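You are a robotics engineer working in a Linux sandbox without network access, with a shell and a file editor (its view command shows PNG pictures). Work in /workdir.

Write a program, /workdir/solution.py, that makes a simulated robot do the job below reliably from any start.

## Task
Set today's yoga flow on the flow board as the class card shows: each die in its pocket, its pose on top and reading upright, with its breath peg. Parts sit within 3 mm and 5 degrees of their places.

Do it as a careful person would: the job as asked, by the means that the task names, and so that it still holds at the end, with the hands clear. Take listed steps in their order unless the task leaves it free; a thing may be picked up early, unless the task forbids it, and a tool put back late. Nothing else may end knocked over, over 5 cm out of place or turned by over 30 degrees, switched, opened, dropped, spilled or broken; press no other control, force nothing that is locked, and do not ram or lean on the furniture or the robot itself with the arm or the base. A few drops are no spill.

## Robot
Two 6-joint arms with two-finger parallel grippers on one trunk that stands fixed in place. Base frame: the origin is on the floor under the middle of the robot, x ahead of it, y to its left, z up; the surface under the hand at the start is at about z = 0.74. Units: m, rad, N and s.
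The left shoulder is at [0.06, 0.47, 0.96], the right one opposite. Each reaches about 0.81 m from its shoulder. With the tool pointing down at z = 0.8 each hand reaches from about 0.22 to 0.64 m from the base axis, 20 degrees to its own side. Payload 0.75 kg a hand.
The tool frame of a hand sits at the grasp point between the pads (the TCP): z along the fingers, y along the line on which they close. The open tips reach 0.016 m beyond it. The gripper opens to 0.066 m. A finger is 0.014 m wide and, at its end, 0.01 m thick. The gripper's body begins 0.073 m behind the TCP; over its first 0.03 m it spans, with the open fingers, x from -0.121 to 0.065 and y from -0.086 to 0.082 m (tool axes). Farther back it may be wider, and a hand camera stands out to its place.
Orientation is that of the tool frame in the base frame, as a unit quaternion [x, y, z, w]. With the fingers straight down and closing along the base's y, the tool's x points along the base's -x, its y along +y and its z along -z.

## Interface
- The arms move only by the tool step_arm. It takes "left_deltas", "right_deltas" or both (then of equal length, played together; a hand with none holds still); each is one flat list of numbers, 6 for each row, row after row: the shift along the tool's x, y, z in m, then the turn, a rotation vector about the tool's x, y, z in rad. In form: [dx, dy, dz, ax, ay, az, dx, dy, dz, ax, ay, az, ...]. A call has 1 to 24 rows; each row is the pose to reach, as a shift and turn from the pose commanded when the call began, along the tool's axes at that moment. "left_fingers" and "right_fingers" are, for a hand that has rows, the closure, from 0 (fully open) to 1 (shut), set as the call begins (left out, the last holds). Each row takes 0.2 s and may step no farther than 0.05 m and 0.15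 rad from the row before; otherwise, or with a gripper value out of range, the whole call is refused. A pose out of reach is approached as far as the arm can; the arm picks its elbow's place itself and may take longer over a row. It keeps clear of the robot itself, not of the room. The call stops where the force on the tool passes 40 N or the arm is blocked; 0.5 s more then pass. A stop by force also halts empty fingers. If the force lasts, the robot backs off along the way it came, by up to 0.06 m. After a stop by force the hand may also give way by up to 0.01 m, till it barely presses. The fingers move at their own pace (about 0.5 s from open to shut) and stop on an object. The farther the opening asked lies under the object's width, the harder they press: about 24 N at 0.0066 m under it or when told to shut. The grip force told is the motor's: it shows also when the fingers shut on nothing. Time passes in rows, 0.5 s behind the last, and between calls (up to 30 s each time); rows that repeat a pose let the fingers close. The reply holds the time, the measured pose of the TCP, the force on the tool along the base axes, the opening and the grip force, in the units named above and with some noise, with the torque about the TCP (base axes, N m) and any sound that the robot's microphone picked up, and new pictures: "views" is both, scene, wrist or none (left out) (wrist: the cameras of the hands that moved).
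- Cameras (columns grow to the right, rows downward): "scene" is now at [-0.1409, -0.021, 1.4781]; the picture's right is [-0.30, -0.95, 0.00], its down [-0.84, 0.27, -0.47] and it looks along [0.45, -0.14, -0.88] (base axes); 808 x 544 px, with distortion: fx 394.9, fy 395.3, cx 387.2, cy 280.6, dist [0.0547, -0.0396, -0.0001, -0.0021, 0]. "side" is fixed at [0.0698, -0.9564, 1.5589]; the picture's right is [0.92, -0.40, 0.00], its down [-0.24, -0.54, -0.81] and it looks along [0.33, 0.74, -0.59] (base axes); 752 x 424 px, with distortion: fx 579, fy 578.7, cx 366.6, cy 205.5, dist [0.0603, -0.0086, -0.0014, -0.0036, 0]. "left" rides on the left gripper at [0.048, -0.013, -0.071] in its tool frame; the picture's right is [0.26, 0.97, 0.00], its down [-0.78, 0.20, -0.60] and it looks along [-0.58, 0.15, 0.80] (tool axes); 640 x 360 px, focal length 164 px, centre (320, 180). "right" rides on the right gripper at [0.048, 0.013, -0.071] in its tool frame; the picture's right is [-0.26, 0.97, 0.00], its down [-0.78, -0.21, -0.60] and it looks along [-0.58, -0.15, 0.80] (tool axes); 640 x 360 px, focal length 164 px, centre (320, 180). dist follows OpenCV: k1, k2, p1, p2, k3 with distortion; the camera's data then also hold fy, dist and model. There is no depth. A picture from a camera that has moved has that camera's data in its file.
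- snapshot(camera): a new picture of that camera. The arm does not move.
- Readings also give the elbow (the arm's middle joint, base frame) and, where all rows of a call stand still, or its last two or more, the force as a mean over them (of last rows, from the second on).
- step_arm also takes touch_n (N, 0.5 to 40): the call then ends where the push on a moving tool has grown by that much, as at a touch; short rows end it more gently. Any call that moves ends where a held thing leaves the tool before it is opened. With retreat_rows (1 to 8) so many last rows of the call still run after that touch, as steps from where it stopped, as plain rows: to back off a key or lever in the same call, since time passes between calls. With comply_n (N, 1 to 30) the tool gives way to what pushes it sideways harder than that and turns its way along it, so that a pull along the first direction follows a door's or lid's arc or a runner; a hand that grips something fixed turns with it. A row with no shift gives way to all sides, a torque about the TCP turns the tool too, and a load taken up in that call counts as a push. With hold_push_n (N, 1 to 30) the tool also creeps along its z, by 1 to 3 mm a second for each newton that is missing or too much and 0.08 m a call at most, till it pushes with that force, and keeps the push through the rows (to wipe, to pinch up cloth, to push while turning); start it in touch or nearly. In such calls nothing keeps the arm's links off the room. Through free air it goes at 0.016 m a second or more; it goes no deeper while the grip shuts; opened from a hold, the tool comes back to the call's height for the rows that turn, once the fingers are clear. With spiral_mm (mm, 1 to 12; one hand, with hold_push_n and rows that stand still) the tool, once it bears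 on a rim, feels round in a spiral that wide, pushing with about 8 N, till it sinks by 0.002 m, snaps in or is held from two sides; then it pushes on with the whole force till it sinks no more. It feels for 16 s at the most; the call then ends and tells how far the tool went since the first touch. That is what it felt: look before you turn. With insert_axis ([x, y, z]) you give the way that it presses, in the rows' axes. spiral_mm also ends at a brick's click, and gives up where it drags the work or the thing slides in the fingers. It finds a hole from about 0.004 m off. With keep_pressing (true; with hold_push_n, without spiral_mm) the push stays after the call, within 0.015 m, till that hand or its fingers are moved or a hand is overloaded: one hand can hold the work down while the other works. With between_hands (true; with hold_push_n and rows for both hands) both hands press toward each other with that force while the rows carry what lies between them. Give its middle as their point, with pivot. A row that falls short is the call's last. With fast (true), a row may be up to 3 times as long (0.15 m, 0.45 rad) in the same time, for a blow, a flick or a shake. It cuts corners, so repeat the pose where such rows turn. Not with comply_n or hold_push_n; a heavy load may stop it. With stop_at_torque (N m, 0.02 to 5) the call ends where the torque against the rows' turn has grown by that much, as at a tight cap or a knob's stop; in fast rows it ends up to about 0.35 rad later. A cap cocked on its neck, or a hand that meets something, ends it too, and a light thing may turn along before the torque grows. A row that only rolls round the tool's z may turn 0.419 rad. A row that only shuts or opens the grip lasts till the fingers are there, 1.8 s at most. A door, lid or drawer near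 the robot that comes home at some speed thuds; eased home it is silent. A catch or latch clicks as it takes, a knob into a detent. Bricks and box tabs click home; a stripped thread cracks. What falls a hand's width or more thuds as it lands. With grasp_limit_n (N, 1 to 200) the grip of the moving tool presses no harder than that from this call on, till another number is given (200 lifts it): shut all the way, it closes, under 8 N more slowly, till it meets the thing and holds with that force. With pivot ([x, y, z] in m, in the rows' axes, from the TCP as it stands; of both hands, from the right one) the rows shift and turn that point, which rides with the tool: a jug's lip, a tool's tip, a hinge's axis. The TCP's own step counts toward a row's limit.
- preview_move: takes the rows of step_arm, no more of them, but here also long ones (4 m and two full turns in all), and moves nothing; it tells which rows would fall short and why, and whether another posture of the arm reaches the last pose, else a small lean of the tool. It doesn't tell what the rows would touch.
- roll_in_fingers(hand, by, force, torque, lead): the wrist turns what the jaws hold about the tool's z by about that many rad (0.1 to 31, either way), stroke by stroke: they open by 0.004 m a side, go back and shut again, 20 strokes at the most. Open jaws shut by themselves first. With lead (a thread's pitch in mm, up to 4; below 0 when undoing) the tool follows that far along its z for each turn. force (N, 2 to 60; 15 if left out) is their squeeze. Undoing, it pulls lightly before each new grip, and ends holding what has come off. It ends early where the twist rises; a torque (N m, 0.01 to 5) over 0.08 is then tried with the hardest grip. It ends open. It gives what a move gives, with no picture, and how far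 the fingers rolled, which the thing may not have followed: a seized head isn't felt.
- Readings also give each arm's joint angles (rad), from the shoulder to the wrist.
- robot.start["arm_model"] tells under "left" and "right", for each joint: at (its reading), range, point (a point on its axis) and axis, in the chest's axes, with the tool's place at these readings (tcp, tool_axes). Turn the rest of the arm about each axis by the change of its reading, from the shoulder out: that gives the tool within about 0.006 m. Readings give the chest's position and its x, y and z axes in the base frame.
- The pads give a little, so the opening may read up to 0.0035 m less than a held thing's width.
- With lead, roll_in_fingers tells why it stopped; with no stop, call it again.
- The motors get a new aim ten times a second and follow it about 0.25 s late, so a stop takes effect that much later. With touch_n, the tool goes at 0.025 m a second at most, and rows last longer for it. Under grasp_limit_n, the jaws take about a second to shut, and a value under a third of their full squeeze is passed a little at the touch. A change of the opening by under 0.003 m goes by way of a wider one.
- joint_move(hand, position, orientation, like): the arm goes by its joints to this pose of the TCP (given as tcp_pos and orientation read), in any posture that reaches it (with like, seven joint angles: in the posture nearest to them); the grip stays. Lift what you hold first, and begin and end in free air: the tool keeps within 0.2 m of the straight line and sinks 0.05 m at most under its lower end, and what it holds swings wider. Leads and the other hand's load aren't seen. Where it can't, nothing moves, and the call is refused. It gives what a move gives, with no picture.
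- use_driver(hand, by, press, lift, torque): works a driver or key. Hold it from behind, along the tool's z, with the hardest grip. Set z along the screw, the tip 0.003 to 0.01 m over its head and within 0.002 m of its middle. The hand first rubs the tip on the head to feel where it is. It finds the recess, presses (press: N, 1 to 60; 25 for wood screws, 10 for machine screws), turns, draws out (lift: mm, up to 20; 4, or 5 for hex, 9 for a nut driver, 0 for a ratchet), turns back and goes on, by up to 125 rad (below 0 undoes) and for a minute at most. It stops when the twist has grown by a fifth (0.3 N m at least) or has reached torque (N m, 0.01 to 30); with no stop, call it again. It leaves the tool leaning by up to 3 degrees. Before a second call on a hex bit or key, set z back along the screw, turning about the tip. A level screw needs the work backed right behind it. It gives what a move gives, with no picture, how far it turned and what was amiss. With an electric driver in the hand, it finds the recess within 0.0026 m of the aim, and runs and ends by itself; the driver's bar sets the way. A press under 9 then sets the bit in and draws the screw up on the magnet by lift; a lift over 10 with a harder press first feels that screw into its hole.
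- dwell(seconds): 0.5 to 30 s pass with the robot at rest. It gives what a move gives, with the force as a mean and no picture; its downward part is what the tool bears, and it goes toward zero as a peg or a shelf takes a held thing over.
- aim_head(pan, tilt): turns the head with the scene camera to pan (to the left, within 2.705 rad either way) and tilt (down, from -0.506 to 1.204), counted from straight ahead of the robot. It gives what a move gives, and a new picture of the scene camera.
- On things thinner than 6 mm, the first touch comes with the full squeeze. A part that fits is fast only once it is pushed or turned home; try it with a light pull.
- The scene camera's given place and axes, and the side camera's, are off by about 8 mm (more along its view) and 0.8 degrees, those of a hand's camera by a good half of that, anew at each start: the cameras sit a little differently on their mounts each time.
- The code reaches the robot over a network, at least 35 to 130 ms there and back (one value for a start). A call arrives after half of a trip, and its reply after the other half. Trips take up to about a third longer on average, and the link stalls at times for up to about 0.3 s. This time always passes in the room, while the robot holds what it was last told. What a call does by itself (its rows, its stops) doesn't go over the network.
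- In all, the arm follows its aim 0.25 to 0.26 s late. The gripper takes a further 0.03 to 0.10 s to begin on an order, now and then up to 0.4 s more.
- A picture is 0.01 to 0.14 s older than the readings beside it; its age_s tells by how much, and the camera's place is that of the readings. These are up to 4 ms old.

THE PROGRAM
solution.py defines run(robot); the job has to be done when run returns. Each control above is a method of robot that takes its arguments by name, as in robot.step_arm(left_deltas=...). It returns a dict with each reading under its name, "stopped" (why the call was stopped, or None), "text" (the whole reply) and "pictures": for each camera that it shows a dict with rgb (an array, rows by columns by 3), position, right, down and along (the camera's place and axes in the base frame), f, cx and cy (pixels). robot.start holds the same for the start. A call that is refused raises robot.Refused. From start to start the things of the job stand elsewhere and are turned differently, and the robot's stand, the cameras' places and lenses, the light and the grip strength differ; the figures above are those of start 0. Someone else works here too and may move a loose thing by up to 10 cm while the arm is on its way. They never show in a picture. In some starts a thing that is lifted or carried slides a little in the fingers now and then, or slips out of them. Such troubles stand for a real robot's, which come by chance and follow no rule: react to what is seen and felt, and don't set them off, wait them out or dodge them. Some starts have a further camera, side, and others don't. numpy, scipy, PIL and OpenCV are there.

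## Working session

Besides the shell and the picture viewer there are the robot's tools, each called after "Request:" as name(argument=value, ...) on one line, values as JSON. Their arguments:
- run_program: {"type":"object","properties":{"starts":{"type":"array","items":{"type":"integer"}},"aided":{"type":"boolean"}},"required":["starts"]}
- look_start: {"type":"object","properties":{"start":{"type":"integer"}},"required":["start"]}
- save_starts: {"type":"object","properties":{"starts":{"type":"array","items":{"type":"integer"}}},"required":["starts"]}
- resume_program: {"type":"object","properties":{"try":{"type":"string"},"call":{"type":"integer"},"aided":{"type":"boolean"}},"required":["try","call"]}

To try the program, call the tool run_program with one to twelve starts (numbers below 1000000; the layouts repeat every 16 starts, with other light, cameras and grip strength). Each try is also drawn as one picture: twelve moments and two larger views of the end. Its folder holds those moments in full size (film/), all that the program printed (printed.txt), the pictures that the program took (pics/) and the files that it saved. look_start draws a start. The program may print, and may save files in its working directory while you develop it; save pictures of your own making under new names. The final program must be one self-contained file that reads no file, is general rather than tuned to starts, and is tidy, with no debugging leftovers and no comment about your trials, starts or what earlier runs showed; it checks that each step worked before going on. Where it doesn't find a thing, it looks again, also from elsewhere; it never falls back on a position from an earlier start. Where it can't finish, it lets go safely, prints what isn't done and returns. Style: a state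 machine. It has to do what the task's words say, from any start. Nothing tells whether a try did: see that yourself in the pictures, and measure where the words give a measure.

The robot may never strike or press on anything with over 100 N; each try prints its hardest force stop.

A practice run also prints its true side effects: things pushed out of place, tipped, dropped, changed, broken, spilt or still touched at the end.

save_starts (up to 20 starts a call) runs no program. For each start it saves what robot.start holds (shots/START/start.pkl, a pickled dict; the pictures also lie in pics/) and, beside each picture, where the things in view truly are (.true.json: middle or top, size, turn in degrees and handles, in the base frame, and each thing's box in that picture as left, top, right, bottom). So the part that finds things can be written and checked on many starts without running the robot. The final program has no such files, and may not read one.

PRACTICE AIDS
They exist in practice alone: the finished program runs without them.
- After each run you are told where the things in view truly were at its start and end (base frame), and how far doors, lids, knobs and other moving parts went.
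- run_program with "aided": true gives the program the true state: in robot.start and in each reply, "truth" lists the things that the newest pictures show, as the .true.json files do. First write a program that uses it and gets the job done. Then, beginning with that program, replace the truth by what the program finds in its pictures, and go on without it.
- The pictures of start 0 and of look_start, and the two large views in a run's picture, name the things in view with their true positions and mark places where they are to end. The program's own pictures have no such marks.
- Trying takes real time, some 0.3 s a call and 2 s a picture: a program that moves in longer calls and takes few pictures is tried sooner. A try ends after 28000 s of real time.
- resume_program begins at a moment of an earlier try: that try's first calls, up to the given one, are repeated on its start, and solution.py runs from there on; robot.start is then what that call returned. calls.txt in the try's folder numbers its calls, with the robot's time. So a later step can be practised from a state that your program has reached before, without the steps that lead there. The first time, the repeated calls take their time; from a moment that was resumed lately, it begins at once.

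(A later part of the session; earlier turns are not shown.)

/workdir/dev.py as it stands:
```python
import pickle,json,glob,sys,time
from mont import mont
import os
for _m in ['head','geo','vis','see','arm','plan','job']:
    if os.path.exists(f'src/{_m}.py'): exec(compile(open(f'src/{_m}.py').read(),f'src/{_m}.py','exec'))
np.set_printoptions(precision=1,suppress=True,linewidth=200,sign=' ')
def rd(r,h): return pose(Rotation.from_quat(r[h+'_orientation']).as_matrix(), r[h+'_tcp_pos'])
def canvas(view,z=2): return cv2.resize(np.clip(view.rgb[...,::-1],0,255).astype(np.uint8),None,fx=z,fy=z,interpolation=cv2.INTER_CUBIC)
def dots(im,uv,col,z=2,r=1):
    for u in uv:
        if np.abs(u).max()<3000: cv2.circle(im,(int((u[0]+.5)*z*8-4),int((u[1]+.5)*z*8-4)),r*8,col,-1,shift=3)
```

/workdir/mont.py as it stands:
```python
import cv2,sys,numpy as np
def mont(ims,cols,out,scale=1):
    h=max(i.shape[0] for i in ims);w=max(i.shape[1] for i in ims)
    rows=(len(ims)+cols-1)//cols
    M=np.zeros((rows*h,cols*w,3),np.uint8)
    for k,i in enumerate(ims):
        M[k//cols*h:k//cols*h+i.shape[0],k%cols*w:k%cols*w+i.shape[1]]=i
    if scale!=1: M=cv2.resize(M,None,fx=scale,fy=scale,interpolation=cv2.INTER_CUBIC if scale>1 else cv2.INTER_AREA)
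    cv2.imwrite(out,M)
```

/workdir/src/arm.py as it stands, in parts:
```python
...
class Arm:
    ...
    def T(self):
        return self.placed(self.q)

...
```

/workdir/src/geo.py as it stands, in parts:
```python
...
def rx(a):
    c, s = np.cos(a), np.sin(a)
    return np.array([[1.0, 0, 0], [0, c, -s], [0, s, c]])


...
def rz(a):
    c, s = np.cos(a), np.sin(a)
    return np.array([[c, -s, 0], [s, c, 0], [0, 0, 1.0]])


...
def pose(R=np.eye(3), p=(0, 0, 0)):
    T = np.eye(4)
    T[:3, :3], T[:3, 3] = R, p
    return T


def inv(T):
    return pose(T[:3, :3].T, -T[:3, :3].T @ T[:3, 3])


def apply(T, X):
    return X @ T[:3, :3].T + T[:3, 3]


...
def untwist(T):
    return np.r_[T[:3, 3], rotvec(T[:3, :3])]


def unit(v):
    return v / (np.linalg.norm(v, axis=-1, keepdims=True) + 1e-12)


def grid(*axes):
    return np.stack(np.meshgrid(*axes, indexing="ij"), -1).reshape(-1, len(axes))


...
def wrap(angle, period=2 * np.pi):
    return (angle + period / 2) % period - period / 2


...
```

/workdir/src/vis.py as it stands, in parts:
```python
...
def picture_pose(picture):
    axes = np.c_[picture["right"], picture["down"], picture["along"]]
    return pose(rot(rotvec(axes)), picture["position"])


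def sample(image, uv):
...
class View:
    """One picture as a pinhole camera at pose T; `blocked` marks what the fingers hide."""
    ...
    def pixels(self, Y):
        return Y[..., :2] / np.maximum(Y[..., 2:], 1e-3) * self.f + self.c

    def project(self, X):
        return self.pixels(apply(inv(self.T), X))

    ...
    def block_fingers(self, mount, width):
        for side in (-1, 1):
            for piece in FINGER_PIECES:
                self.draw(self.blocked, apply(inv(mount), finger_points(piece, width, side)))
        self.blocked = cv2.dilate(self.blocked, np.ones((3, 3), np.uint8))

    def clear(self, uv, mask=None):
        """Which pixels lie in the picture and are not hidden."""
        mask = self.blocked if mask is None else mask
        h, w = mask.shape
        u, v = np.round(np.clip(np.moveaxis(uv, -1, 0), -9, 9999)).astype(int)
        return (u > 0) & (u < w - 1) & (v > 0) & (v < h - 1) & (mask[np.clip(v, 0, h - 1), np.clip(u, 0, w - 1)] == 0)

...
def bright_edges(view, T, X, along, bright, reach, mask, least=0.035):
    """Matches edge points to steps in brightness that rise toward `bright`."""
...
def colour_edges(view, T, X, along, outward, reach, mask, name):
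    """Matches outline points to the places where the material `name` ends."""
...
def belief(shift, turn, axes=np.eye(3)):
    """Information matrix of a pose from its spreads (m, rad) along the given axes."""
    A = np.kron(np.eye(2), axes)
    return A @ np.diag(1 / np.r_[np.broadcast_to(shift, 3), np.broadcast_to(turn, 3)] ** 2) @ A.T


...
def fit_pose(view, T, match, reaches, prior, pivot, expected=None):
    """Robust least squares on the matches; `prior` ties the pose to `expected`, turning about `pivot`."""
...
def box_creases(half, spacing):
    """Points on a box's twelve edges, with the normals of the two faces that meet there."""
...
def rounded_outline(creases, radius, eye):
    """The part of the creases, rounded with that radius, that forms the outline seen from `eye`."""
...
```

Request:
run_program(starts=[16,17,19,20,22,23,25,30], aided=true)

```text
start 16: the program ran to its end; ended at 61 s after 52 calls; force stops 0; side effects: none; picture: runs/008_start16/film.png
truly, at the start (base frame, m): flow board middle [0.526, 0.035, 0.753], turned -88.0 degrees; green pose die middle [0.322, -0.107, 0.76], turned -56.0 degrees; purple pose die middle [0.3, -0.007, 0.76], turned 141.0 degrees; red pose die middle [0.372, 0.05, 0.76], turned -172.0 degrees; yellow pose die middle [0.315, 0.204, 0.76], turned 59.0 degrees; teal pose die middle [0.396, 0.185, 0.76], turned -21.0 degrees; black pose die middle [0.406, -0.091, 0.76], turned -14.0 degrees; blue breath peg middle [0.282, 0.084, 0.755], turned 177.0 degrees; orange breath peg middle [0.496, -0.278, 0.755], turned 26.0 degrees; orange breath peg middle [0.425, 0.133, 0.755], turned -14.0 degrees; blue breath peg middle [0.592, -0.233, 0.755], turned 12.0 degrees; blue breath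 peg middle [0.42, -0.027, 0.755], turned -143.0 degrees; orange breath peg middle [0.298, -0.294, 0.755], turned 177.0 degrees; peg holder middle [0.345, -0.2, 0.75], turned -90.0 degrees; white petal middle [0.379, 0.439, 0.784], turned -90.0 degrees; class card middle [0.758, -0.08, 0.873], turned -80.0 degrees
truly, at the end (base frame, m): flow board middle [0.526, 0.035, 0.753], turned -88.0 degrees; green pose die middle [0.322, -0.107, 0.76], turned -56.0 degrees; purple pose die middle [0.3, -0.007, 0.76], turned 141.0 degrees; red pose die middle [0.372, 0.05, 0.76], turned -172.0 degrees; yellow pose die middle [0.315, 0.204, 0.76], turned 59.0 degrees; teal pose die middle [0.396, 0.185, 0.76], turned -21.0 degrees; black pose die middle [0.406, -0.091, 0.76], turned -14.0 degrees; blue breath peg middle [0.282, 0.084, 0.755], turned 177.0 degrees; orange breath peg middle [0.496, -0.278, 0.755], turned 26.0 degrees; orange breath peg middle [0.425, 0.133, 0.755], turned -14.0 degrees; blue breath peg middle [0.592, -0.233, 0.755], turned 12.0 degrees; blue breath peg middle [0.42, -0.027, 0.755], turned -143.0 degrees; orange breath peg middle [0.298, -0.294, 0.755], turned 177.0 degrees; white petal middle [0.379, 0.439, 0.784], turned -90.0 degrees; white petal middle [0.379, 0.495, 0.784], turned -90.0 degrees; white petal middle [0.379, 0.551, 0.784], turned -90.0 degrees

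start 17: the program ran to its end; ended at 59 s after 52 calls; force stops 0; side effects: none; picture: runs/008_start17/film.png
truly, at the start (base frame, m): flow board middle [0.585, 0.192, 0.753], turned -84.0 degrees; green pose die middle [0.389, 0.059, 0.76], turned -87.0 degrees; purple pose die middle [0.356, 0.176, 0.76], turned -154.0 degrees; red pose die middle [0.434, 0.147, 0.76], turned -158.0 degrees; yellow pose die middle [0.425, 0.366, 0.76], turned 151.0 degrees; teal pose die middle [0.402, 0.253, 0.76], turned -5.0 degrees; black pose die middle [0.447, 0.08, 0.76], turned 0.0 degrees; blue breath peg middle [0.305, 0.011, 0.755], turned -102.0 degrees; orange breath peg middle [0.384, -0.119, 0.755], turned 39.0 degrees; orange breath peg middle [0.633, -0.098, 0.755], turned 64.0 degrees; blue breath peg middle [0.544, -0.131, 0.755], turned 96.0 degrees; blue breath peg middle [0.45, 0.029, 0.755], turned -23.0 degrees; orange breath peg middle [0.336, 0.07, 0.755], turned -110.0 degrees; peg holder middle [0.395, -0.05, 0.75], turned -90.0 degrees; white petal middle [0.43, 0.589, 0.784], turned -90.0 degrees; white petal middle [0.515, 0.617, 0.784], turned -90.0 degrees
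truly, at the end (base frame, m): flow board middle [0.585, 0.192, 0.753], turned -84.0 degrees; green pose die middle [0.389, 0.059, 0.76], turned -87.0 degrees; purple pose die middle [0.356, 0.176, 0.76], turned -154.0 degrees; red pose die middle [0.434, 0.147, 0.76], turned -158.0 degrees; yellow pose die middle [0.425, 0.366, 0.76], turned 151.0 degrees; teal pose die middle [0.402, 0.253, 0.76], turned -5.0 degrees; black pose die middle [0.447, 0.08, 0.76], turned 0.0 degrees; blue breath peg middle [0.305, 0.011, 0.755], turned -102.0 degrees; orange breath peg middle [0.384, -0.119, 0.755], turned 39.0 degrees; orange breath peg middle [0.633, -0.098, 0.755], turned 64.0 degrees; blue breath peg middle [0.544, -0.131, 0.755], turned 96.0 degrees; blue breath peg middle [0.45, 0.029, 0.755], turned -23.0 degrees; orange breath peg middle [0.336, 0.07, 0.755], turned -110.0 degrees; white petal middle [0.43, 0.589, 0.784], turned -90.0 degrees; white petal middle [0.43, 0.645, 0.784], turned -90.0 degrees; orange sweat towel middle [0.476, -0.511, 0.743]

start 19: the program ran to its end; ended at 67 s after 52 calls; force stops 0; side effects: none; picture: runs/008_start19/film.png
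truly, at the start (base frame, m): flow board middle [0.581, 0.088, 0.753], turned -92.0 degrees; green pose die middle [0.376, 0.001, 0.76], turned -119.0 degrees; purple pose die middle [0.426, 0.274, 0.76], turned -83.0 degrees; red pose die middle [0.468, 0.138, 0.76], turned 179.0 degrees; yellow pose die middle [0.39, 0.349, 0.76], turned -14.0 degrees; teal pose die middle [0.331, 0.195, 0.76], turned 8.0 degrees; black pose die middle [0.388, 0.08, 0.76], turned 29.0 degrees; blue breath peg middle [0.374, -0.182, 0.755], turned -31.0 degrees; orange breath peg middle [0.296, 0.245, 0.755], turned -164.0 degrees; orange breath peg middle [0.319, -0.001, 0.755], turned -118.0 degrees; blue breath peg middle [0.364, 0.138, 0.755], turned -114.0 degrees; blue breath peg middle [0.317, 0.14, 0.755], turned -165.0 degrees; orange breath peg middle [0.543, -0.183, 0.755], turned -160.0 degrees; peg holder middle [0.395, -0.1, 0.75], turned -90.0 degrees; white petal middle [0.43, 0.539, 0.784], turned -90.0 degrees
truly, at the end (base frame, m): flow board middle [0.581, 0.088, 0.753], turned -92.0 degrees; green pose die middle [0.376, 0.001, 0.76], turned -119.0 degrees; purple pose die middle [0.426, 0.274, 0.76], turned -83.0 degrees; red pose die middle [0.468, 0.138, 0.76], turned 179.0 degrees; yellow pose die middle [0.39, 0.349, 0.76], turned -14.0 degrees; teal pose die middle [0.331, 0.195, 0.76], turned 8.0 degrees; black pose die middle [0.388, 0.08, 0.76], turned 29.0 degrees; blue breath peg middle [0.374, -0.182, 0.755], turned -31.0 degrees; orange breath peg middle [0.296, 0.245, 0.755], turned -164.0 degrees; orange breath peg middle [0.319, -0.001, 0.755], turned -118.0 degrees; blue breath peg middle [0.364, 0.138, 0.755], turned -114.0 degrees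; blue breath peg middle [0.317, 0.14, 0.755], turned -165.0 degrees; orange breath peg middle [0.543, -0.183, 0.755], turned -160.0 degrees; white petal middle [0.43, 0.539, 0.784], turned -90.0 degrees; white petal middle [0.43, 0.595, 0.784], turned -90.0 degrees; white petal middle [0.43, 0.651, 0.784], turned -90.0 degrees

start 20: the program ran to its end; ended at 63 s after 52 calls; force stops 0; side effects: none; picture: runs/008_start20/film.png
truly, at the start (base frame, m): flow board middle [0.614, 0.211, 0.753], turned 93.0 degrees; green pose die middle [0.378, 0.05, 0.76], turned -58.0 degrees; purple pose die middle [0.36, 0.361, 0.76], turned -171.0 degrees; red pose die middle [0.434, 0.194, 0.76], turned 169.0 degrees; yellow pose die middle [0.45, 0.281, 0.76], turned 47.0 degrees; teal pose die middle [0.464, 0.359, 0.76], turned 9.0 degrees; black pose die middle [0.489, 0.038, 0.76], turned 0.0 degrees; blue breath peg middle [0.499, -0.087, 0.755], turned -171.0 degrees; orange breath peg middle [0.333, -0.121, 0.755], turned -180.0 degrees; orange breath peg middle [0.311, 0.004, 0.755], turned 76.0 degrees; blue breath peg middle [0.496, -0.131, 0.755], turned -50.0 degrees; blue breath peg middle [0.562, -0.077, 0.755], turned -72.0 degrees; orange breath peg middle [0.493, 0.205, 0.755], turned -7.0 degrees; peg holder middle [0.395, -0.05, 0.75], turned -90.0 degrees
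truly, at the end (base frame, m): flow board middle [0.614, 0.211, 0.753], turned 93.0 degrees; green pose die middle [0.378, 0.05, 0.76], turned -58.0 degrees; purple pose die middle [0.36, 0.361, 0.76], turned -171.0 degrees; red pose die middle [0.434, 0.194, 0.76], turned 169.0 degrees; yellow pose die middle [0.45, 0.281, 0.76], turned 47.0 degrees; teal pose die middle [0.464, 0.359, 0.76], turned 9.0 degrees; black pose die middle [0.489, 0.038, 0.76], turned 0.0 degrees; blue breath peg middle [0.499, -0.087, 0.755], turned -171.0 degrees; orange breath peg middle [0.333, -0.121, 0.755], turned -180.0 degrees; orange breath peg middle [0.311, 0.004, 0.755], turned 76.0 degrees; blue breath peg middle [0.496, -0.131, 0.755], turned -50.0 degrees; blue breath peg middle [0.562, -0.077, 0.755], turned -72.0 degrees; orange breath peg middle [0.493, 0.205, 0.755], turned -7.0 degrees; white petal middle [0.429, 0.589, 0.784], turned -90.0 degrees; white petal middle [0.429, 0.645, 0.784], turned -90.0 degrees; orange sweat towel middle [0.477, -0.511, 0.743]

start 22: the program ran to its end; ended at 59 s after 52 calls; force stops 0; side effects: none; picture: runs/008_start22/film.png
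truly, at the start (base frame, m): flow board middle [0.529, 0.206, 0.753], turned -86.0 degrees; green pose die middle [0.34, 0.009, 0.76], turned -89.0 degrees; purple pose die middle [0.365, 0.369, 0.76], turned 170.0 degrees; red pose die middle [0.402, 0.113, 0.76], turned -167.0 degrees; yellow pose die middle [0.279, 0.304, 0.76], turned -161.0 degrees; teal pose die middle [0.287, 0.184, 0.76], turned -7.0 degrees; black pose die middle [0.4, 0.049, 0.76], turned 7.0 degrees; blue breath peg middle [0.342, 0.06, 0.755], turned 151.0 degrees; orange breath peg middle [0.302, 0.125, 0.755], turned 41.0 degrees; orange breath peg middle [0.394, -0.158, 0.749], turned -35.0 degrees; blue breath peg middle [0.372, 0.168, 0.755], turned -177.0 degrees; blue breath peg middle [0.289, 0.032, 0.755], turned -168.0 degrees; orange breath peg middle [0.445, -0.044, 0.755], turned -116.0 degrees; white petal middle [0.379, 0.539, 0.784], turned -90.0 degrees; white petal middle [0.464, 0.567, 0.784], turned -90.0 degrees; peg holder middle [0.459, -0.134, 0.75], turned -124.0 degrees
truly, at the end (base frame, m): flow board middle [0.529, 0.206, 0.753], turned -86.0 degrees; green pose die middle [0.34, 0.009, 0.76], turned -89.0 degrees; purple pose die middle [0.365, 0.369, 0.76], turned 170.0 degrees; red pose die middle [0.402, 0.113, 0.76], turned -167.0 degrees; yellow pose die middle [0.279, 0.304, 0.76], turned -161.0 degrees; teal pose die middle [0.287, 0.184, 0.76], turned -7.0 degrees; black pose die middle [0.4, 0.049, 0.76], turned 7.0 degrees; blue breath peg middle [0.342, 0.06, 0.755], turned 151.0 degrees; orange breath peg middle [0.302, 0.125, 0.755], turned 41.0 degrees; orange breath peg middle [0.394, -0.158, 0.749], turned -35.0 degrees; blue breath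 peg middle [0.372, 0.168, 0.755], turned -177.0 degrees; blue breath peg middle [0.289, 0.032, 0.755], turned -168.0 degrees; orange breath peg middle [0.445, -0.044, 0.755], turned -116.0 degrees; white petal middle [0.379, 0.539, 0.784], turned -90.0 degrees; white petal middle [0.379, 0.595, 0.784], turned -90.0 degrees; white petal middle [0.464, 0.567, 0.784], turned -90.0 degrees

start 23: the program ran to its end; ended at 63 s after 52 calls; force stops 0; side effects: none; picture: runs/008_start23/film.png
truly, at the start (base frame, m): flow board middle [0.549, 0.079, 0.753], turned -95.0 degrees; green pose die middle [0.314, 0.002, 0.76], turned -101.0 degrees; purple pose die middle [0.394, 0.262, 0.76], turned 94.0 degrees; red pose die middle [0.361, 0.128, 0.76], turned 176.0 degrees; yellow pose die middle [0.303, 0.376, 0.76], turned 49.0 degrees; teal pose die middle [0.303, 0.22, 0.76], turned -25.0 degrees; black pose die middle [0.422, 0.098, 0.76], turned 21.0 degrees; blue breath peg middle [0.438, -0.125, 0.755], turned -7.0 degrees; orange breath peg middle [0.383, -0.158, 0.749], turned -180.0 degrees; orange breath peg middle [0.415, 0.045, 0.755], turned 174.0 degrees; blue breath peg middle [0.269, -0.175, 0.755], turned 58.0 degrees; blue breath peg middle [0.308, -0.169, 0.755], turned -165.0 degrees; orange breath peg middle [0.255, -0.127, 0.755], turned -131.0 degrees; peg holder middle [0.345, -0.1, 0.75], turned -90.0 degrees; white petal middle [0.38, 0.539, 0.784], turned -90.0 degrees; white petal middle [0.465, 0.567, 0.784], turned -90.0 degrees
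truly, at the end (base frame, m): flow board middle [0.549, 0.079, 0.753], turned -95.0 degrees; green pose die middle [0.314, 0.002, 0.76], turned -101.0 degrees; purple pose die middle [0.394, 0.262, 0.76], turned 94.0 degrees; red pose die middle [0.361, 0.128, 0.76], turned 176.0 degrees; yellow pose die middle [0.303, 0.376, 0.76], turned 49.0 degrees; teal pose die middle [0.303, 0.22, 0.76], turned -25.0 degrees; black pose die middle [0.422, 0.098, 0.76], turned 21.0 degrees; blue breath peg middle [0.438, -0.125, 0.755], turned -7.0 degrees; orange breath peg middle [0.383, -0.158, 0.749], turned -180.0 degrees; orange breath peg middle [0.415, 0.045, 0.755], turned 174.0 degrees; blue breath peg middle [0.269, -0.175, 0.755], turned 58.0 degrees; blue breath peg middle [0.308, -0.169, 0.755], turned -165.0 degrees; orange breath peg middle [0.255, -0.127, 0.755], turned -131.0 degrees; white petal middle [0.38, 0.539, 0.784], turned -90.0 degrees; white petal middle [0.38, 0.595, 0.784], turned -90.0 degrees; white petal middle [0.465, 0.567, 0.784], turned -90.0 degrees

start 25: the program ran to its end; ended at 59 s after 52 calls; force stops 0; side effects: none; picture: runs/008_start25/film.png
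truly, at the start (base frame, m): flow board middle [0.575, 0.169, 0.753], turned -96.0 degrees; green pose die middle [0.34, 0.07, 0.76], turned -84.0 degrees; purple pose die middle [0.322, 0.429, 0.76], turned -71.0 degrees; red pose die middle [0.421, 0.17, 0.76], turned -157.0 degrees; yellow pose die middle [0.328, 0.166, 0.76], turned -47.0 degrees; teal pose die middle [0.339, 0.298, 0.76], turned 22.0 degrees; black pose die middle [0.417, 0.064, 0.76], turned -20.0 degrees; blue breath peg middle [0.298, -0.092, 0.755], turned 97.0 degrees; orange breath peg middle [0.354, 0.02, 0.755], turned 134.0 degrees; orange breath peg middle [0.482, -0.128, 0.755], turned -139.0 degrees; blue breath peg middle [0.384, -0.148, 0.755], turned -159.0 degrees; blue breath peg middle [0.367, -0.125, 0.749], turned 0.0 degrees; orange breath peg middle [0.297, 0.017, 0.755], turned -29.0 degrees; peg holder middle [0.395, -0.05, 0.75], turned -90.0 degrees
truly, at the end (base frame, m): flow board middle [0.575, 0.169, 0.753], turned -96.0 degrees; green pose die middle [0.34, 0.07, 0.76], turned -84.0 degrees; purple pose die middle [0.322, 0.429, 0.76], turned -71.0 degrees; red pose die middle [0.421, 0.17, 0.76], turned -157.0 degrees; yellow pose die middle [0.328, 0.166, 0.76], turned -47.0 degrees; teal pose die middle [0.339, 0.298, 0.76], turned 22.0 degrees; black pose die middle [0.417, 0.064, 0.76], turned -20.0 degrees; blue breath peg middle [0.298, -0.092, 0.755], turned 97.0 degrees; orange breath peg middle [0.354, 0.02, 0.755], turned 134.0 degrees; orange breath peg middle [0.482, -0.128, 0.755], turned -139.0 degrees; blue breath peg middle [0.384, -0.148, 0.755], turned -159.0 degrees; blue breath peg middle [0.367, -0.125, 0.749], turned 0.0 degrees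; orange breath peg middle [0.297, 0.017, 0.755], turned -29.0 degrees; white petal middle [0.43, 0.589, 0.784], turned -90.0 degrees; white petal middle [0.43, 0.645, 0.784], turned -90.0 degrees; orange sweat towel middle [0.476, -0.511, 0.743]

start 30: the program ran to its end; ended at 62 s after 52 calls; force stops 0; side effects: none; picture: runs/008_start30/film.png
truly, at the start (base frame, m): flow board middle [0.515, 0.01, 0.753], turned -90.0 degrees; green pose die middle [0.321, -0.076, 0.76], turned -109.0 degrees; purple pose die middle [0.285, 0.013, 0.76], turned -97.0 degrees; red pose die middle [0.348, 0.04, 0.76], turned -161.0 degrees; yellow pose die middle [0.367, 0.174, 0.76], turned -87.0 degrees; teal pose die middle [0.296, 0.149, 0.76], turned -1.0 degrees; black pose die middle [0.397, -0.084, 0.76], turned -26.0 degrees; blue breath peg middle [0.504, -0.263, 0.755], turned 134.0 degrees; orange breath peg middle [0.315, -0.15, 0.755], turned 47.0 degrees; orange breath peg middle [0.414, 0.059, 0.755], turned -97.0 degrees; blue breath peg middle [0.331, -0.278, 0.755], turned -111.0 degrees; blue breath peg middle [0.263, -0.09, 0.755], turned 54.0 degrees; orange breath peg middle [0.625, 0.092, 0.755], turned 174.0 degrees; peg holder middle [0.345, -0.2, 0.75], turned -90.0 degrees; white petal middle [0.38, 0.439, 0.784], turned -90.0 degrees; white petal middle [0.465, 0.467, 0.784], turned -90.0 degrees
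truly, at the end (base frame, m): flow board middle [0.515, 0.01, 0.753], turned -90.0 degrees; green pose die middle [0.321, -0.076, 0.76], turned -109.0 degrees; purple pose die middle [0.285, 0.013, 0.76], turned -97.0 degrees; red pose die middle [0.348, 0.04, 0.76], turned -161.0 degrees; yellow pose die middle [0.367, 0.174, 0.76], turned -87.0 degrees; teal pose die middle [0.296, 0.149, 0.76], turned -1.0 degrees; black pose die middle [0.397, -0.084, 0.76], turned -26.0 degrees; blue breath peg middle [0.504, -0.263, 0.755], turned 134.0 degrees; orange breath peg middle [0.315, -0.15, 0.755], turned 47.0 degrees; orange breath peg middle [0.414, 0.059, 0.755], turned -97.0 degrees; blue breath peg middle [0.331, -0.278, 0.755], turned -111.0 degrees; blue breath peg middle [0.263, -0.09, 0.755], turned 54.0 degrees; orange breath peg middle [0.625, 0.092, 0.755], turned 174.0 degrees; white petal middle [0.38, 0.439, 0.784], turned -90.0 degrees; white petal middle [0.38, 0.495, 0.784], turned -90.0 degrees; white petal middle [0.38, 0.551, 0.784], turned -90.0 degrees
```

```bash
cd /workdir; cat > t18.py <<'E'
from dev import *
ims=[]
for st in (16,17,19,20,22,23,25,30):
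    L=pickle.load(open(f'runs/008_start{st}/log.pkl','rb'))
    for tag,n,k,r in L:
        if n=='aim_head': ims.append(r['pictures']['scene']['rgb'][40:380,90:600,::-1].copy())
mont(ims[:6],2,'v/a.png',1.4)
E
python3 t18.py
```

```text
(no output)
```

View /workdir/v/a.png

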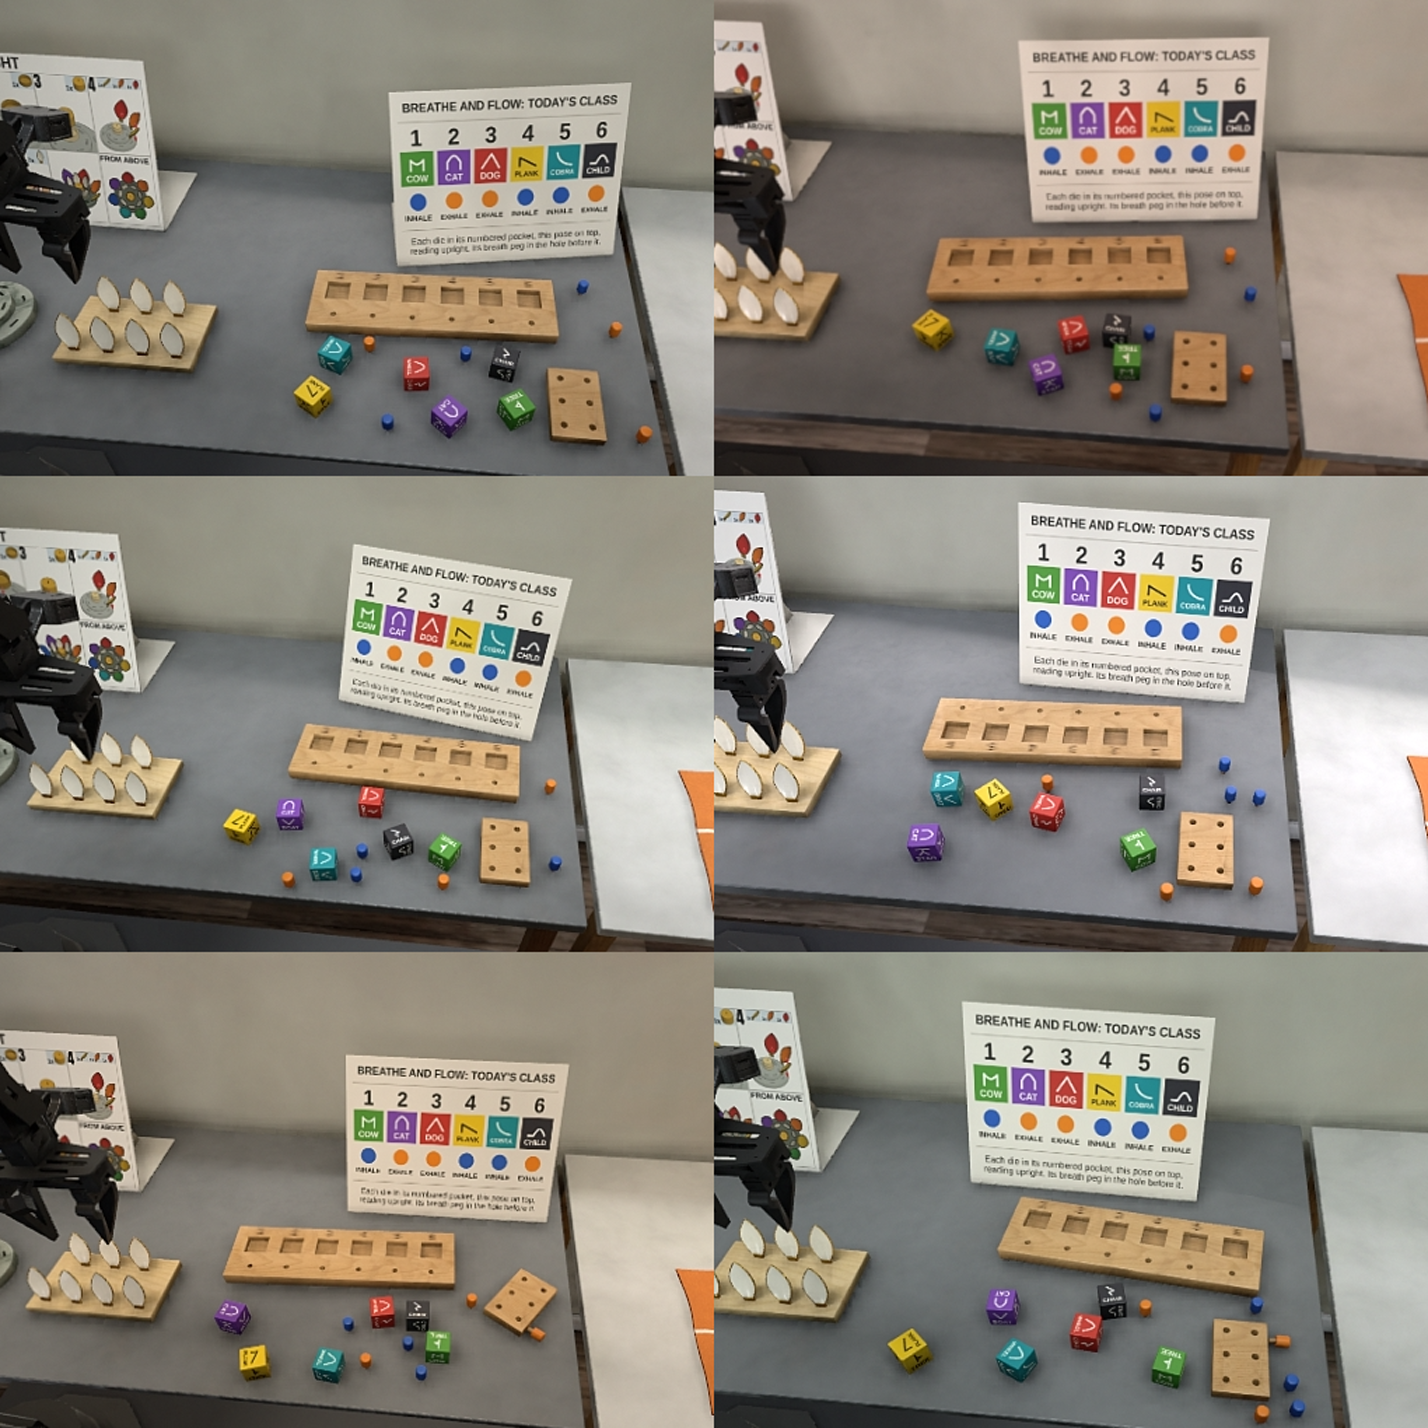

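```bash
cd /workdir; cat >> dev.py <<'E'
def looks(runs,tags=None):
    """yield (run, tag, hand, View, state, truth) for logged wrist looks"""
    for run in runs:
        L=pickle.load(open(run+'/log.pkl','rb')); pic=None
        for tag,n,k,r in L:
            if n=='snapshot': pic=r
            if n=='state' and (tags is None or tag in tags):
                h=k['hand']; v=View(pic['pictures'][h],k['T']@k['mount'],k['gain']); v.block_fingers(k['mount'],k['width'])
                yield run,tag,h,v,k,pic.get('truth')
E
cat > t19.py <<'E'
from dev import *
DIE_ROUND=float(sys.argv[1]) if len(sys.argv)>1 else .002
CRE=box_creases(np.full(3,.02-DIE_ROUND),.003)
def face_axes():
    out=[np.eye(3),rx(np.pi)]
    for k in range(4): out.append(rz(k*np.pi/2)@np.array([[0,0,1],[1,0,0],[0,1,0]]))
    return out
FA=face_axes(); N=96; g=(np.arange(N)+.5)/N*.04-.02; S,Tt=np.meshgrid(g,-g); P=np.stack([S,Tt,S*0+.02],-1)
acc={}; obs=[]; stats=[]
for run,tag,h,v,k,truth in looks(sorted(glob.glob('runs/008_*')),['close']):
    for t in truth:
        if 'die' not in t['name']: continue
        name=t['name'].split()[0]; W=pose(rz(np.radians(t['yaw'])),t['centre']); T0=inv(v.T)@W
        if T0[2,3]<.05 or np.linalg.norm(T0[:3,3])>.21: continue
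        uv=v.pixels(apply(T0,grid(*[[-.02,.02]]*3)))
        if v.clear(uv).mean()<.8: continue
        def match(T,reach):
            o=rounded_outline(CRE,DIE_ROUND,inv(T)[:3,3])
            return bright_edges(v,T,*o,reach,v.blocked) if name=='black' else colour_edges(v,T,*o,reach,v.blocked,name)
        f=fit_pose(v,T0,match,(6,4,2,2),belief(.004,.012),T0[:3,3])
        e=untwist(inv(W)@v.T@f.T); ray=unit(T0[:3,3]); stats.append((name,f.support,(f.T[:3,3]-T0[:3,3])@ray*1e3,np.degrees(e[5])))
        if f.support<.75: continue
        eye=inv(f.T)[:3,3]
        for i,A in enumerate(FA):
            d=eye-A[:,2]*.02; c=unit(d)@A[:,2]
            if c<.4: continue
            u=v.pixels(apply(f.T,P@A.T)); im=sample(v.rgb,u)
            if v.clear(u).mean()<.98: continue
            obs.append((name,i,c/np.linalg.norm(d),im))
pickle.dump(obs,open('v/faces.pkl','wb'))
names=['green','purple','red','yellow','teal','black']; ims=[]
for n in names:
    s=np.array([x[1:] for x in stats if x[0]==n]); print(n,len(s),np.percentile(s[:,0],[10,50,90])*100,s[s[:,0]>.75,1:].mean(0),s[s[:,0]>.75,1:].std(0),[sum(o[0]==n and o[1]==i for o in obs) for i in range(6)])
    for i in range(6):
        o=[o for o in obs if o[0]==n and o[1]==i]
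        if not o: ims.append(np.zeros((N,N,3),np.uint8)); continue
        m=sum(x[3]/np.percentile(x[3],97)*x[2]**4 for x in o)/sum(x[2]**4 for x in o); ims.append(np.clip(m[...,::-1]*230,0,255).astype(np.uint8))
mont(ims,6,'v/a.png',1.8)
E
python3 t19.py
```

```text
green 21 [ 78.5  91.7  98.6] [ 0.2  0. ] [ 1.2  0.1] [20, 0, 1, 1, 2, 1]
purple 13 [ 74.7  87.5  94.7] [ 0.2  0. ] [ 0.7  0.2] [10, 0, 1, 1, 3, 2]
red 29 [ 87.1  95.8  98.6] [ 0.2 -0.1] [ 0.7  0.2] [26, 0, 6, 0, 2, 4]
yellow 14 [ 82.4  95.1  98.6] [ 1.1  0. ] [ 1.   0.2] [14, 0, 0, 0, 1, 2]
teal 14 [ 61.5  78.   95. ] [ 1.4 -0.2] [ 0.9  0.1] [7, 0, 1, 1, 1, 1]
black 21 [ 58.   83.3  98.6] [ 1.   0.2] [ 1.1  0.4] [13, 0, 0, 2, 3, 0]
```

View /workdir/v/a.png

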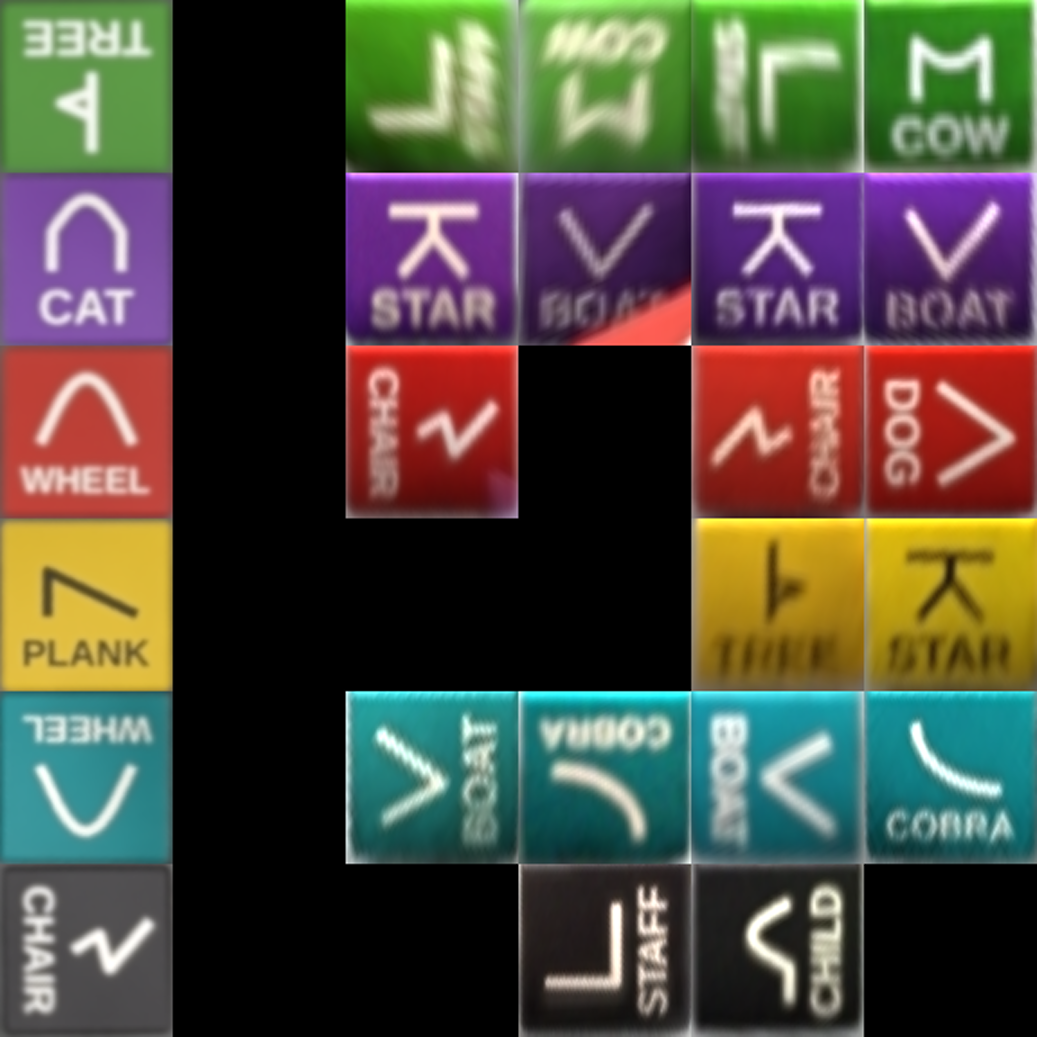

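```bash
cd /workdir
cat > t20.py <<'E'
from dev import *
L=pickle.load(open('runs/004_start0/log.pkl','rb')); ims=[]
for t,c,r in L[1:]:
    if t=='portrait' and 'left_tcp_pos' in r: T=rd(r,'left')
    if t=='portrait' and 'scene' in r['pictures']:
        p=r['pictures']['scene']; v=View(p,picture_pose(p),2.2); z=4; im=canvas(v,z)
        for x in np.arange(-.12,.081,.02):
            for zz in np.arange(-.16,.021,.02):
                dots(im,v.project(apply(T,np.array([[x,0,zz]]))),(0,255,255) if abs(x)>1e-6 and abs(zz)>1e-6 else (0,0,255),z,2)
        u=(v.project(apply(T,np.array([-.02,0,-.07])))*z).astype(int); ims.append(im[max(0,u[1]-330):u[1]+300,u[0]-350:u[0]+350])
mont(ims[1:],2,'v/a.png')
E
python3 t20.py; grep -h -o '"name": "class card"[^}]*' shots/*/pics/000_s*.true.json | head -3; python3 - <<'E'
import json,glob
seen=set()
for s in range(16):
    o={}
    for f in glob.glob(f'/workdir/shots/{s}/pics/*.true.json'):
        t=json.load(open(f))
        for x in (t if isinstance(t,list) else t['things']):
            if x['name'] in('class card','flow board'): o[x['name']]=(x['centre'],x['yaw'],x['size'],x['foot_top_z'])
            if x['name'] not in seen: seen.add(x['name']); print('    ',x['name'],x['size'],x['centre'])
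    print(s,o.get('class card'),o['flow board'][:2])
E
```

```text
     flow board [0.43, 0.13, 0.026] [0.526, 0.035, 0.753]
     green pose die [0.04, 0.04, 0.04] [0.322, -0.107, 0.76]
     purple pose die [0.04, 0.04, 0.04] [0.3, -0.007, 0.76]
     red pose die [0.04, 0.04, 0.04] [0.372, 0.05, 0.76]
     yellow pose die [0.04, 0.04, 0.04] [0.315, 0.203, 0.76]
     teal pose die [0.04, 0.04, 0.04] [0.396, 0.185, 0.76]
     black pose die [0.04, 0.04, 0.04] [0.406, -0.091, 0.76]
     blue breath peg [0.018, 0.018, 0.031] [0.282, 0.084, 0.755]
     orange breath peg [0.018, 0.018, 0.031] [0.496, -0.279, 0.755]
     peg holder [0.08, 0.124, 0.02] [0.345, -0.2, 0.75]
0 None ([0.526, 0.035, 0.753], -88.0)
     white petal [0.036, 0.021, 0.077] [0.43, 0.589, 0.784]
1 None ([0.585, 0.192, 0.753], -84.0)
2 None ([0.578, 0.035, 0.753], -88.0)
3 None ([0.581, 0.088, 0.753], -92.0)
4 None ([0.614, 0.211, 0.753], 93.0)
5 None ([0.538, -0.067, 0.753], 98.0)
6 None ([0.529, 0.206, 0.753], -86.0)
7 None ([0.549, 0.079, 0.753], -95.0)
8 None ([0.567, 0.135, 0.753], -95.0)
9 None ([0.575, 0.169, 0.753], -96.0)
10 None ([0.586, 0.095, 0.753], -95.0)
11 None ([0.582, 0.132, 0.753], -95.0)
12 None ([0.597, 0.189, 0.753], -88.0)
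13 None ([0.587, 0.199, 0.753], -80.0)
14 None ([0.515, 0.01, 0.753], -90.0)
15 None ([0.59, 0.123, 0.753], -92.0)
```

View /workdir/v/a.png

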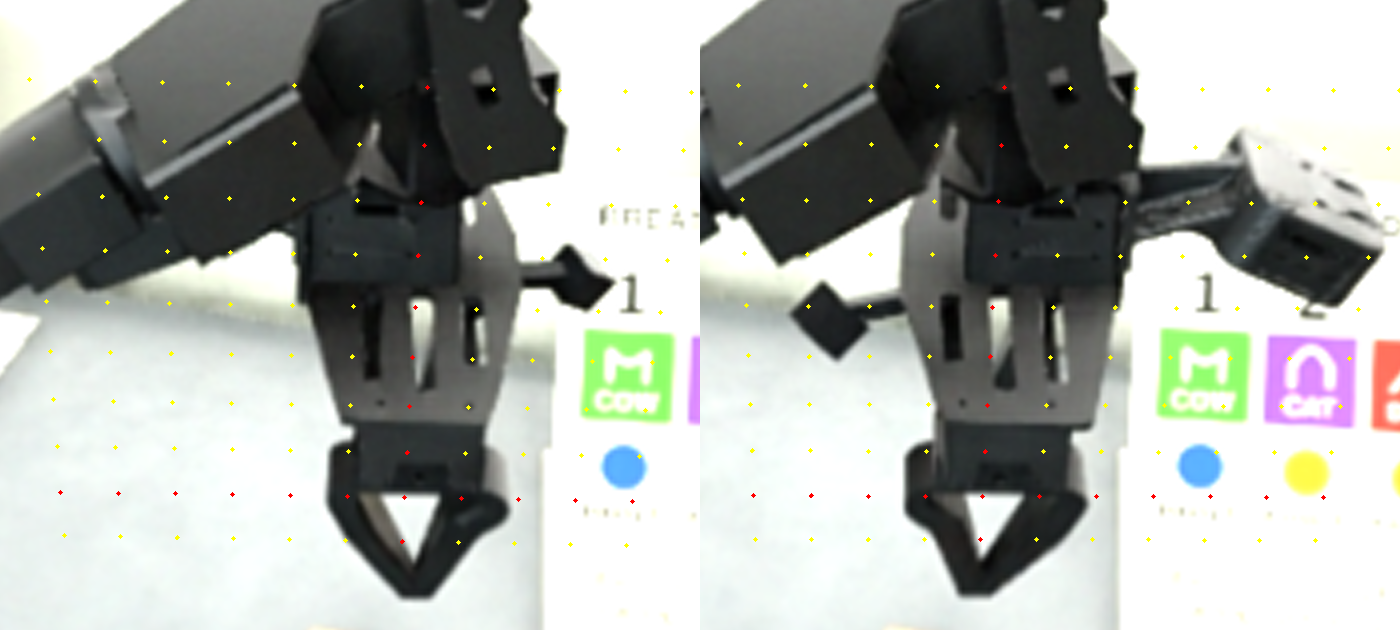

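```bash
cd /workdir; cat > t21.py <<'E'
from dev import *
import textwrap
obs=pickle.load(open('v/faces.pkl','rb'))
# (colour,face)->(glyph, ccw quarter turns to make upright)
M={('green',0):('TREE',2),('green',2):('STAFF',3),('green',3):('COW',2),('green',4):('STAFF',1),('green',5):('COW',0),
('purple',0):('CAT',0),('purple',2):('STAR',0),('purple',4):('STAR',0),('purple',5):('BOAT',0),
('red',0):('WHEEL',0),('red',2):('CHAIR',1),('red',4):('CHAIR',3),('red',5):('DOG',1),('yellow',0):('PLANK',0),('yellow',4):('TREE',0),('yellow',5):('STAR',0),
('teal',0):('WHEEL',2),('teal',2):('BOAT',3),('teal',3):('COBRA',2),('teal',4):('BOAT',1),('teal',5):('COBRA',0),('black',0):('CHAIR',1),('black',3):('STAFF',3),('black',4):('CHILD',3)}
acc={}
for n,i,w,im in obs:
    if (n,i) not in M: continue
    g,k=M[n,i]; im=np.rot90(im,k)
    L=-im[...,:2].mean(-1) if n=='yellow' else im.min(-1) if n!='black' else im.mean(-1)
    L=np.ascontiguousarray(L); inner=np.zeros_like(L); inner[7:-5,7:-7]=1
    L2=np.where(inner>0,L,np.median(L)).astype(np.float32)
    bg=cv2.GaussianBlur(cv2.morphologyEx(L2,cv2.MORPH_OPEN,np.ones((23,23))),(0,0),5); d=L2-bg; d=d-np.percentile(d,45); d=np.clip(d/np.percentile(d,97),0,1.1)
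    acc.setdefault(g,[]).append((w**4,d*inner))
POSES="COW CAT DOG PLANK COBRA CHILD TREE STAFF STAR BOAT WHEEL CHAIR".split()
T=[]
for g in POSES:
    m=sum(w*d for w,d in acc[g])/sum(w for w,d in acc[g]); m=cv2.resize(m.astype(np.float32),(48,48),interpolation=cv2.INTER_AREA)
    T.append(np.round(np.clip((m-.1)/.85,0,1)*3).astype(np.uint8))
T=np.array(T); blob=base64.b64encode(zlib.compress(T.tobytes(),9)).decode(); print(len(blob))
open('src/ink.py','w').write('\n# The printed poses as a font: twelve upright faces of 48 by 48 cells, each cell 0 (bare) to 3 (ink).\nPOSES = "%s".split()\nFONT = np.frombuffer(zlib.decompress(base64.b64decode("""\n%s\n""")), np.uint8).reshape(-1, 48, 48).astype(np.float32) / 3\n'%(' '.join(POSES),'\n'.join(textwrap.wrap(blob,120))))
mont([np.dstack([t*85]*3) for t in T],6,'v/a.png',4)
E
python3 t21.py
```

```text
2768
```

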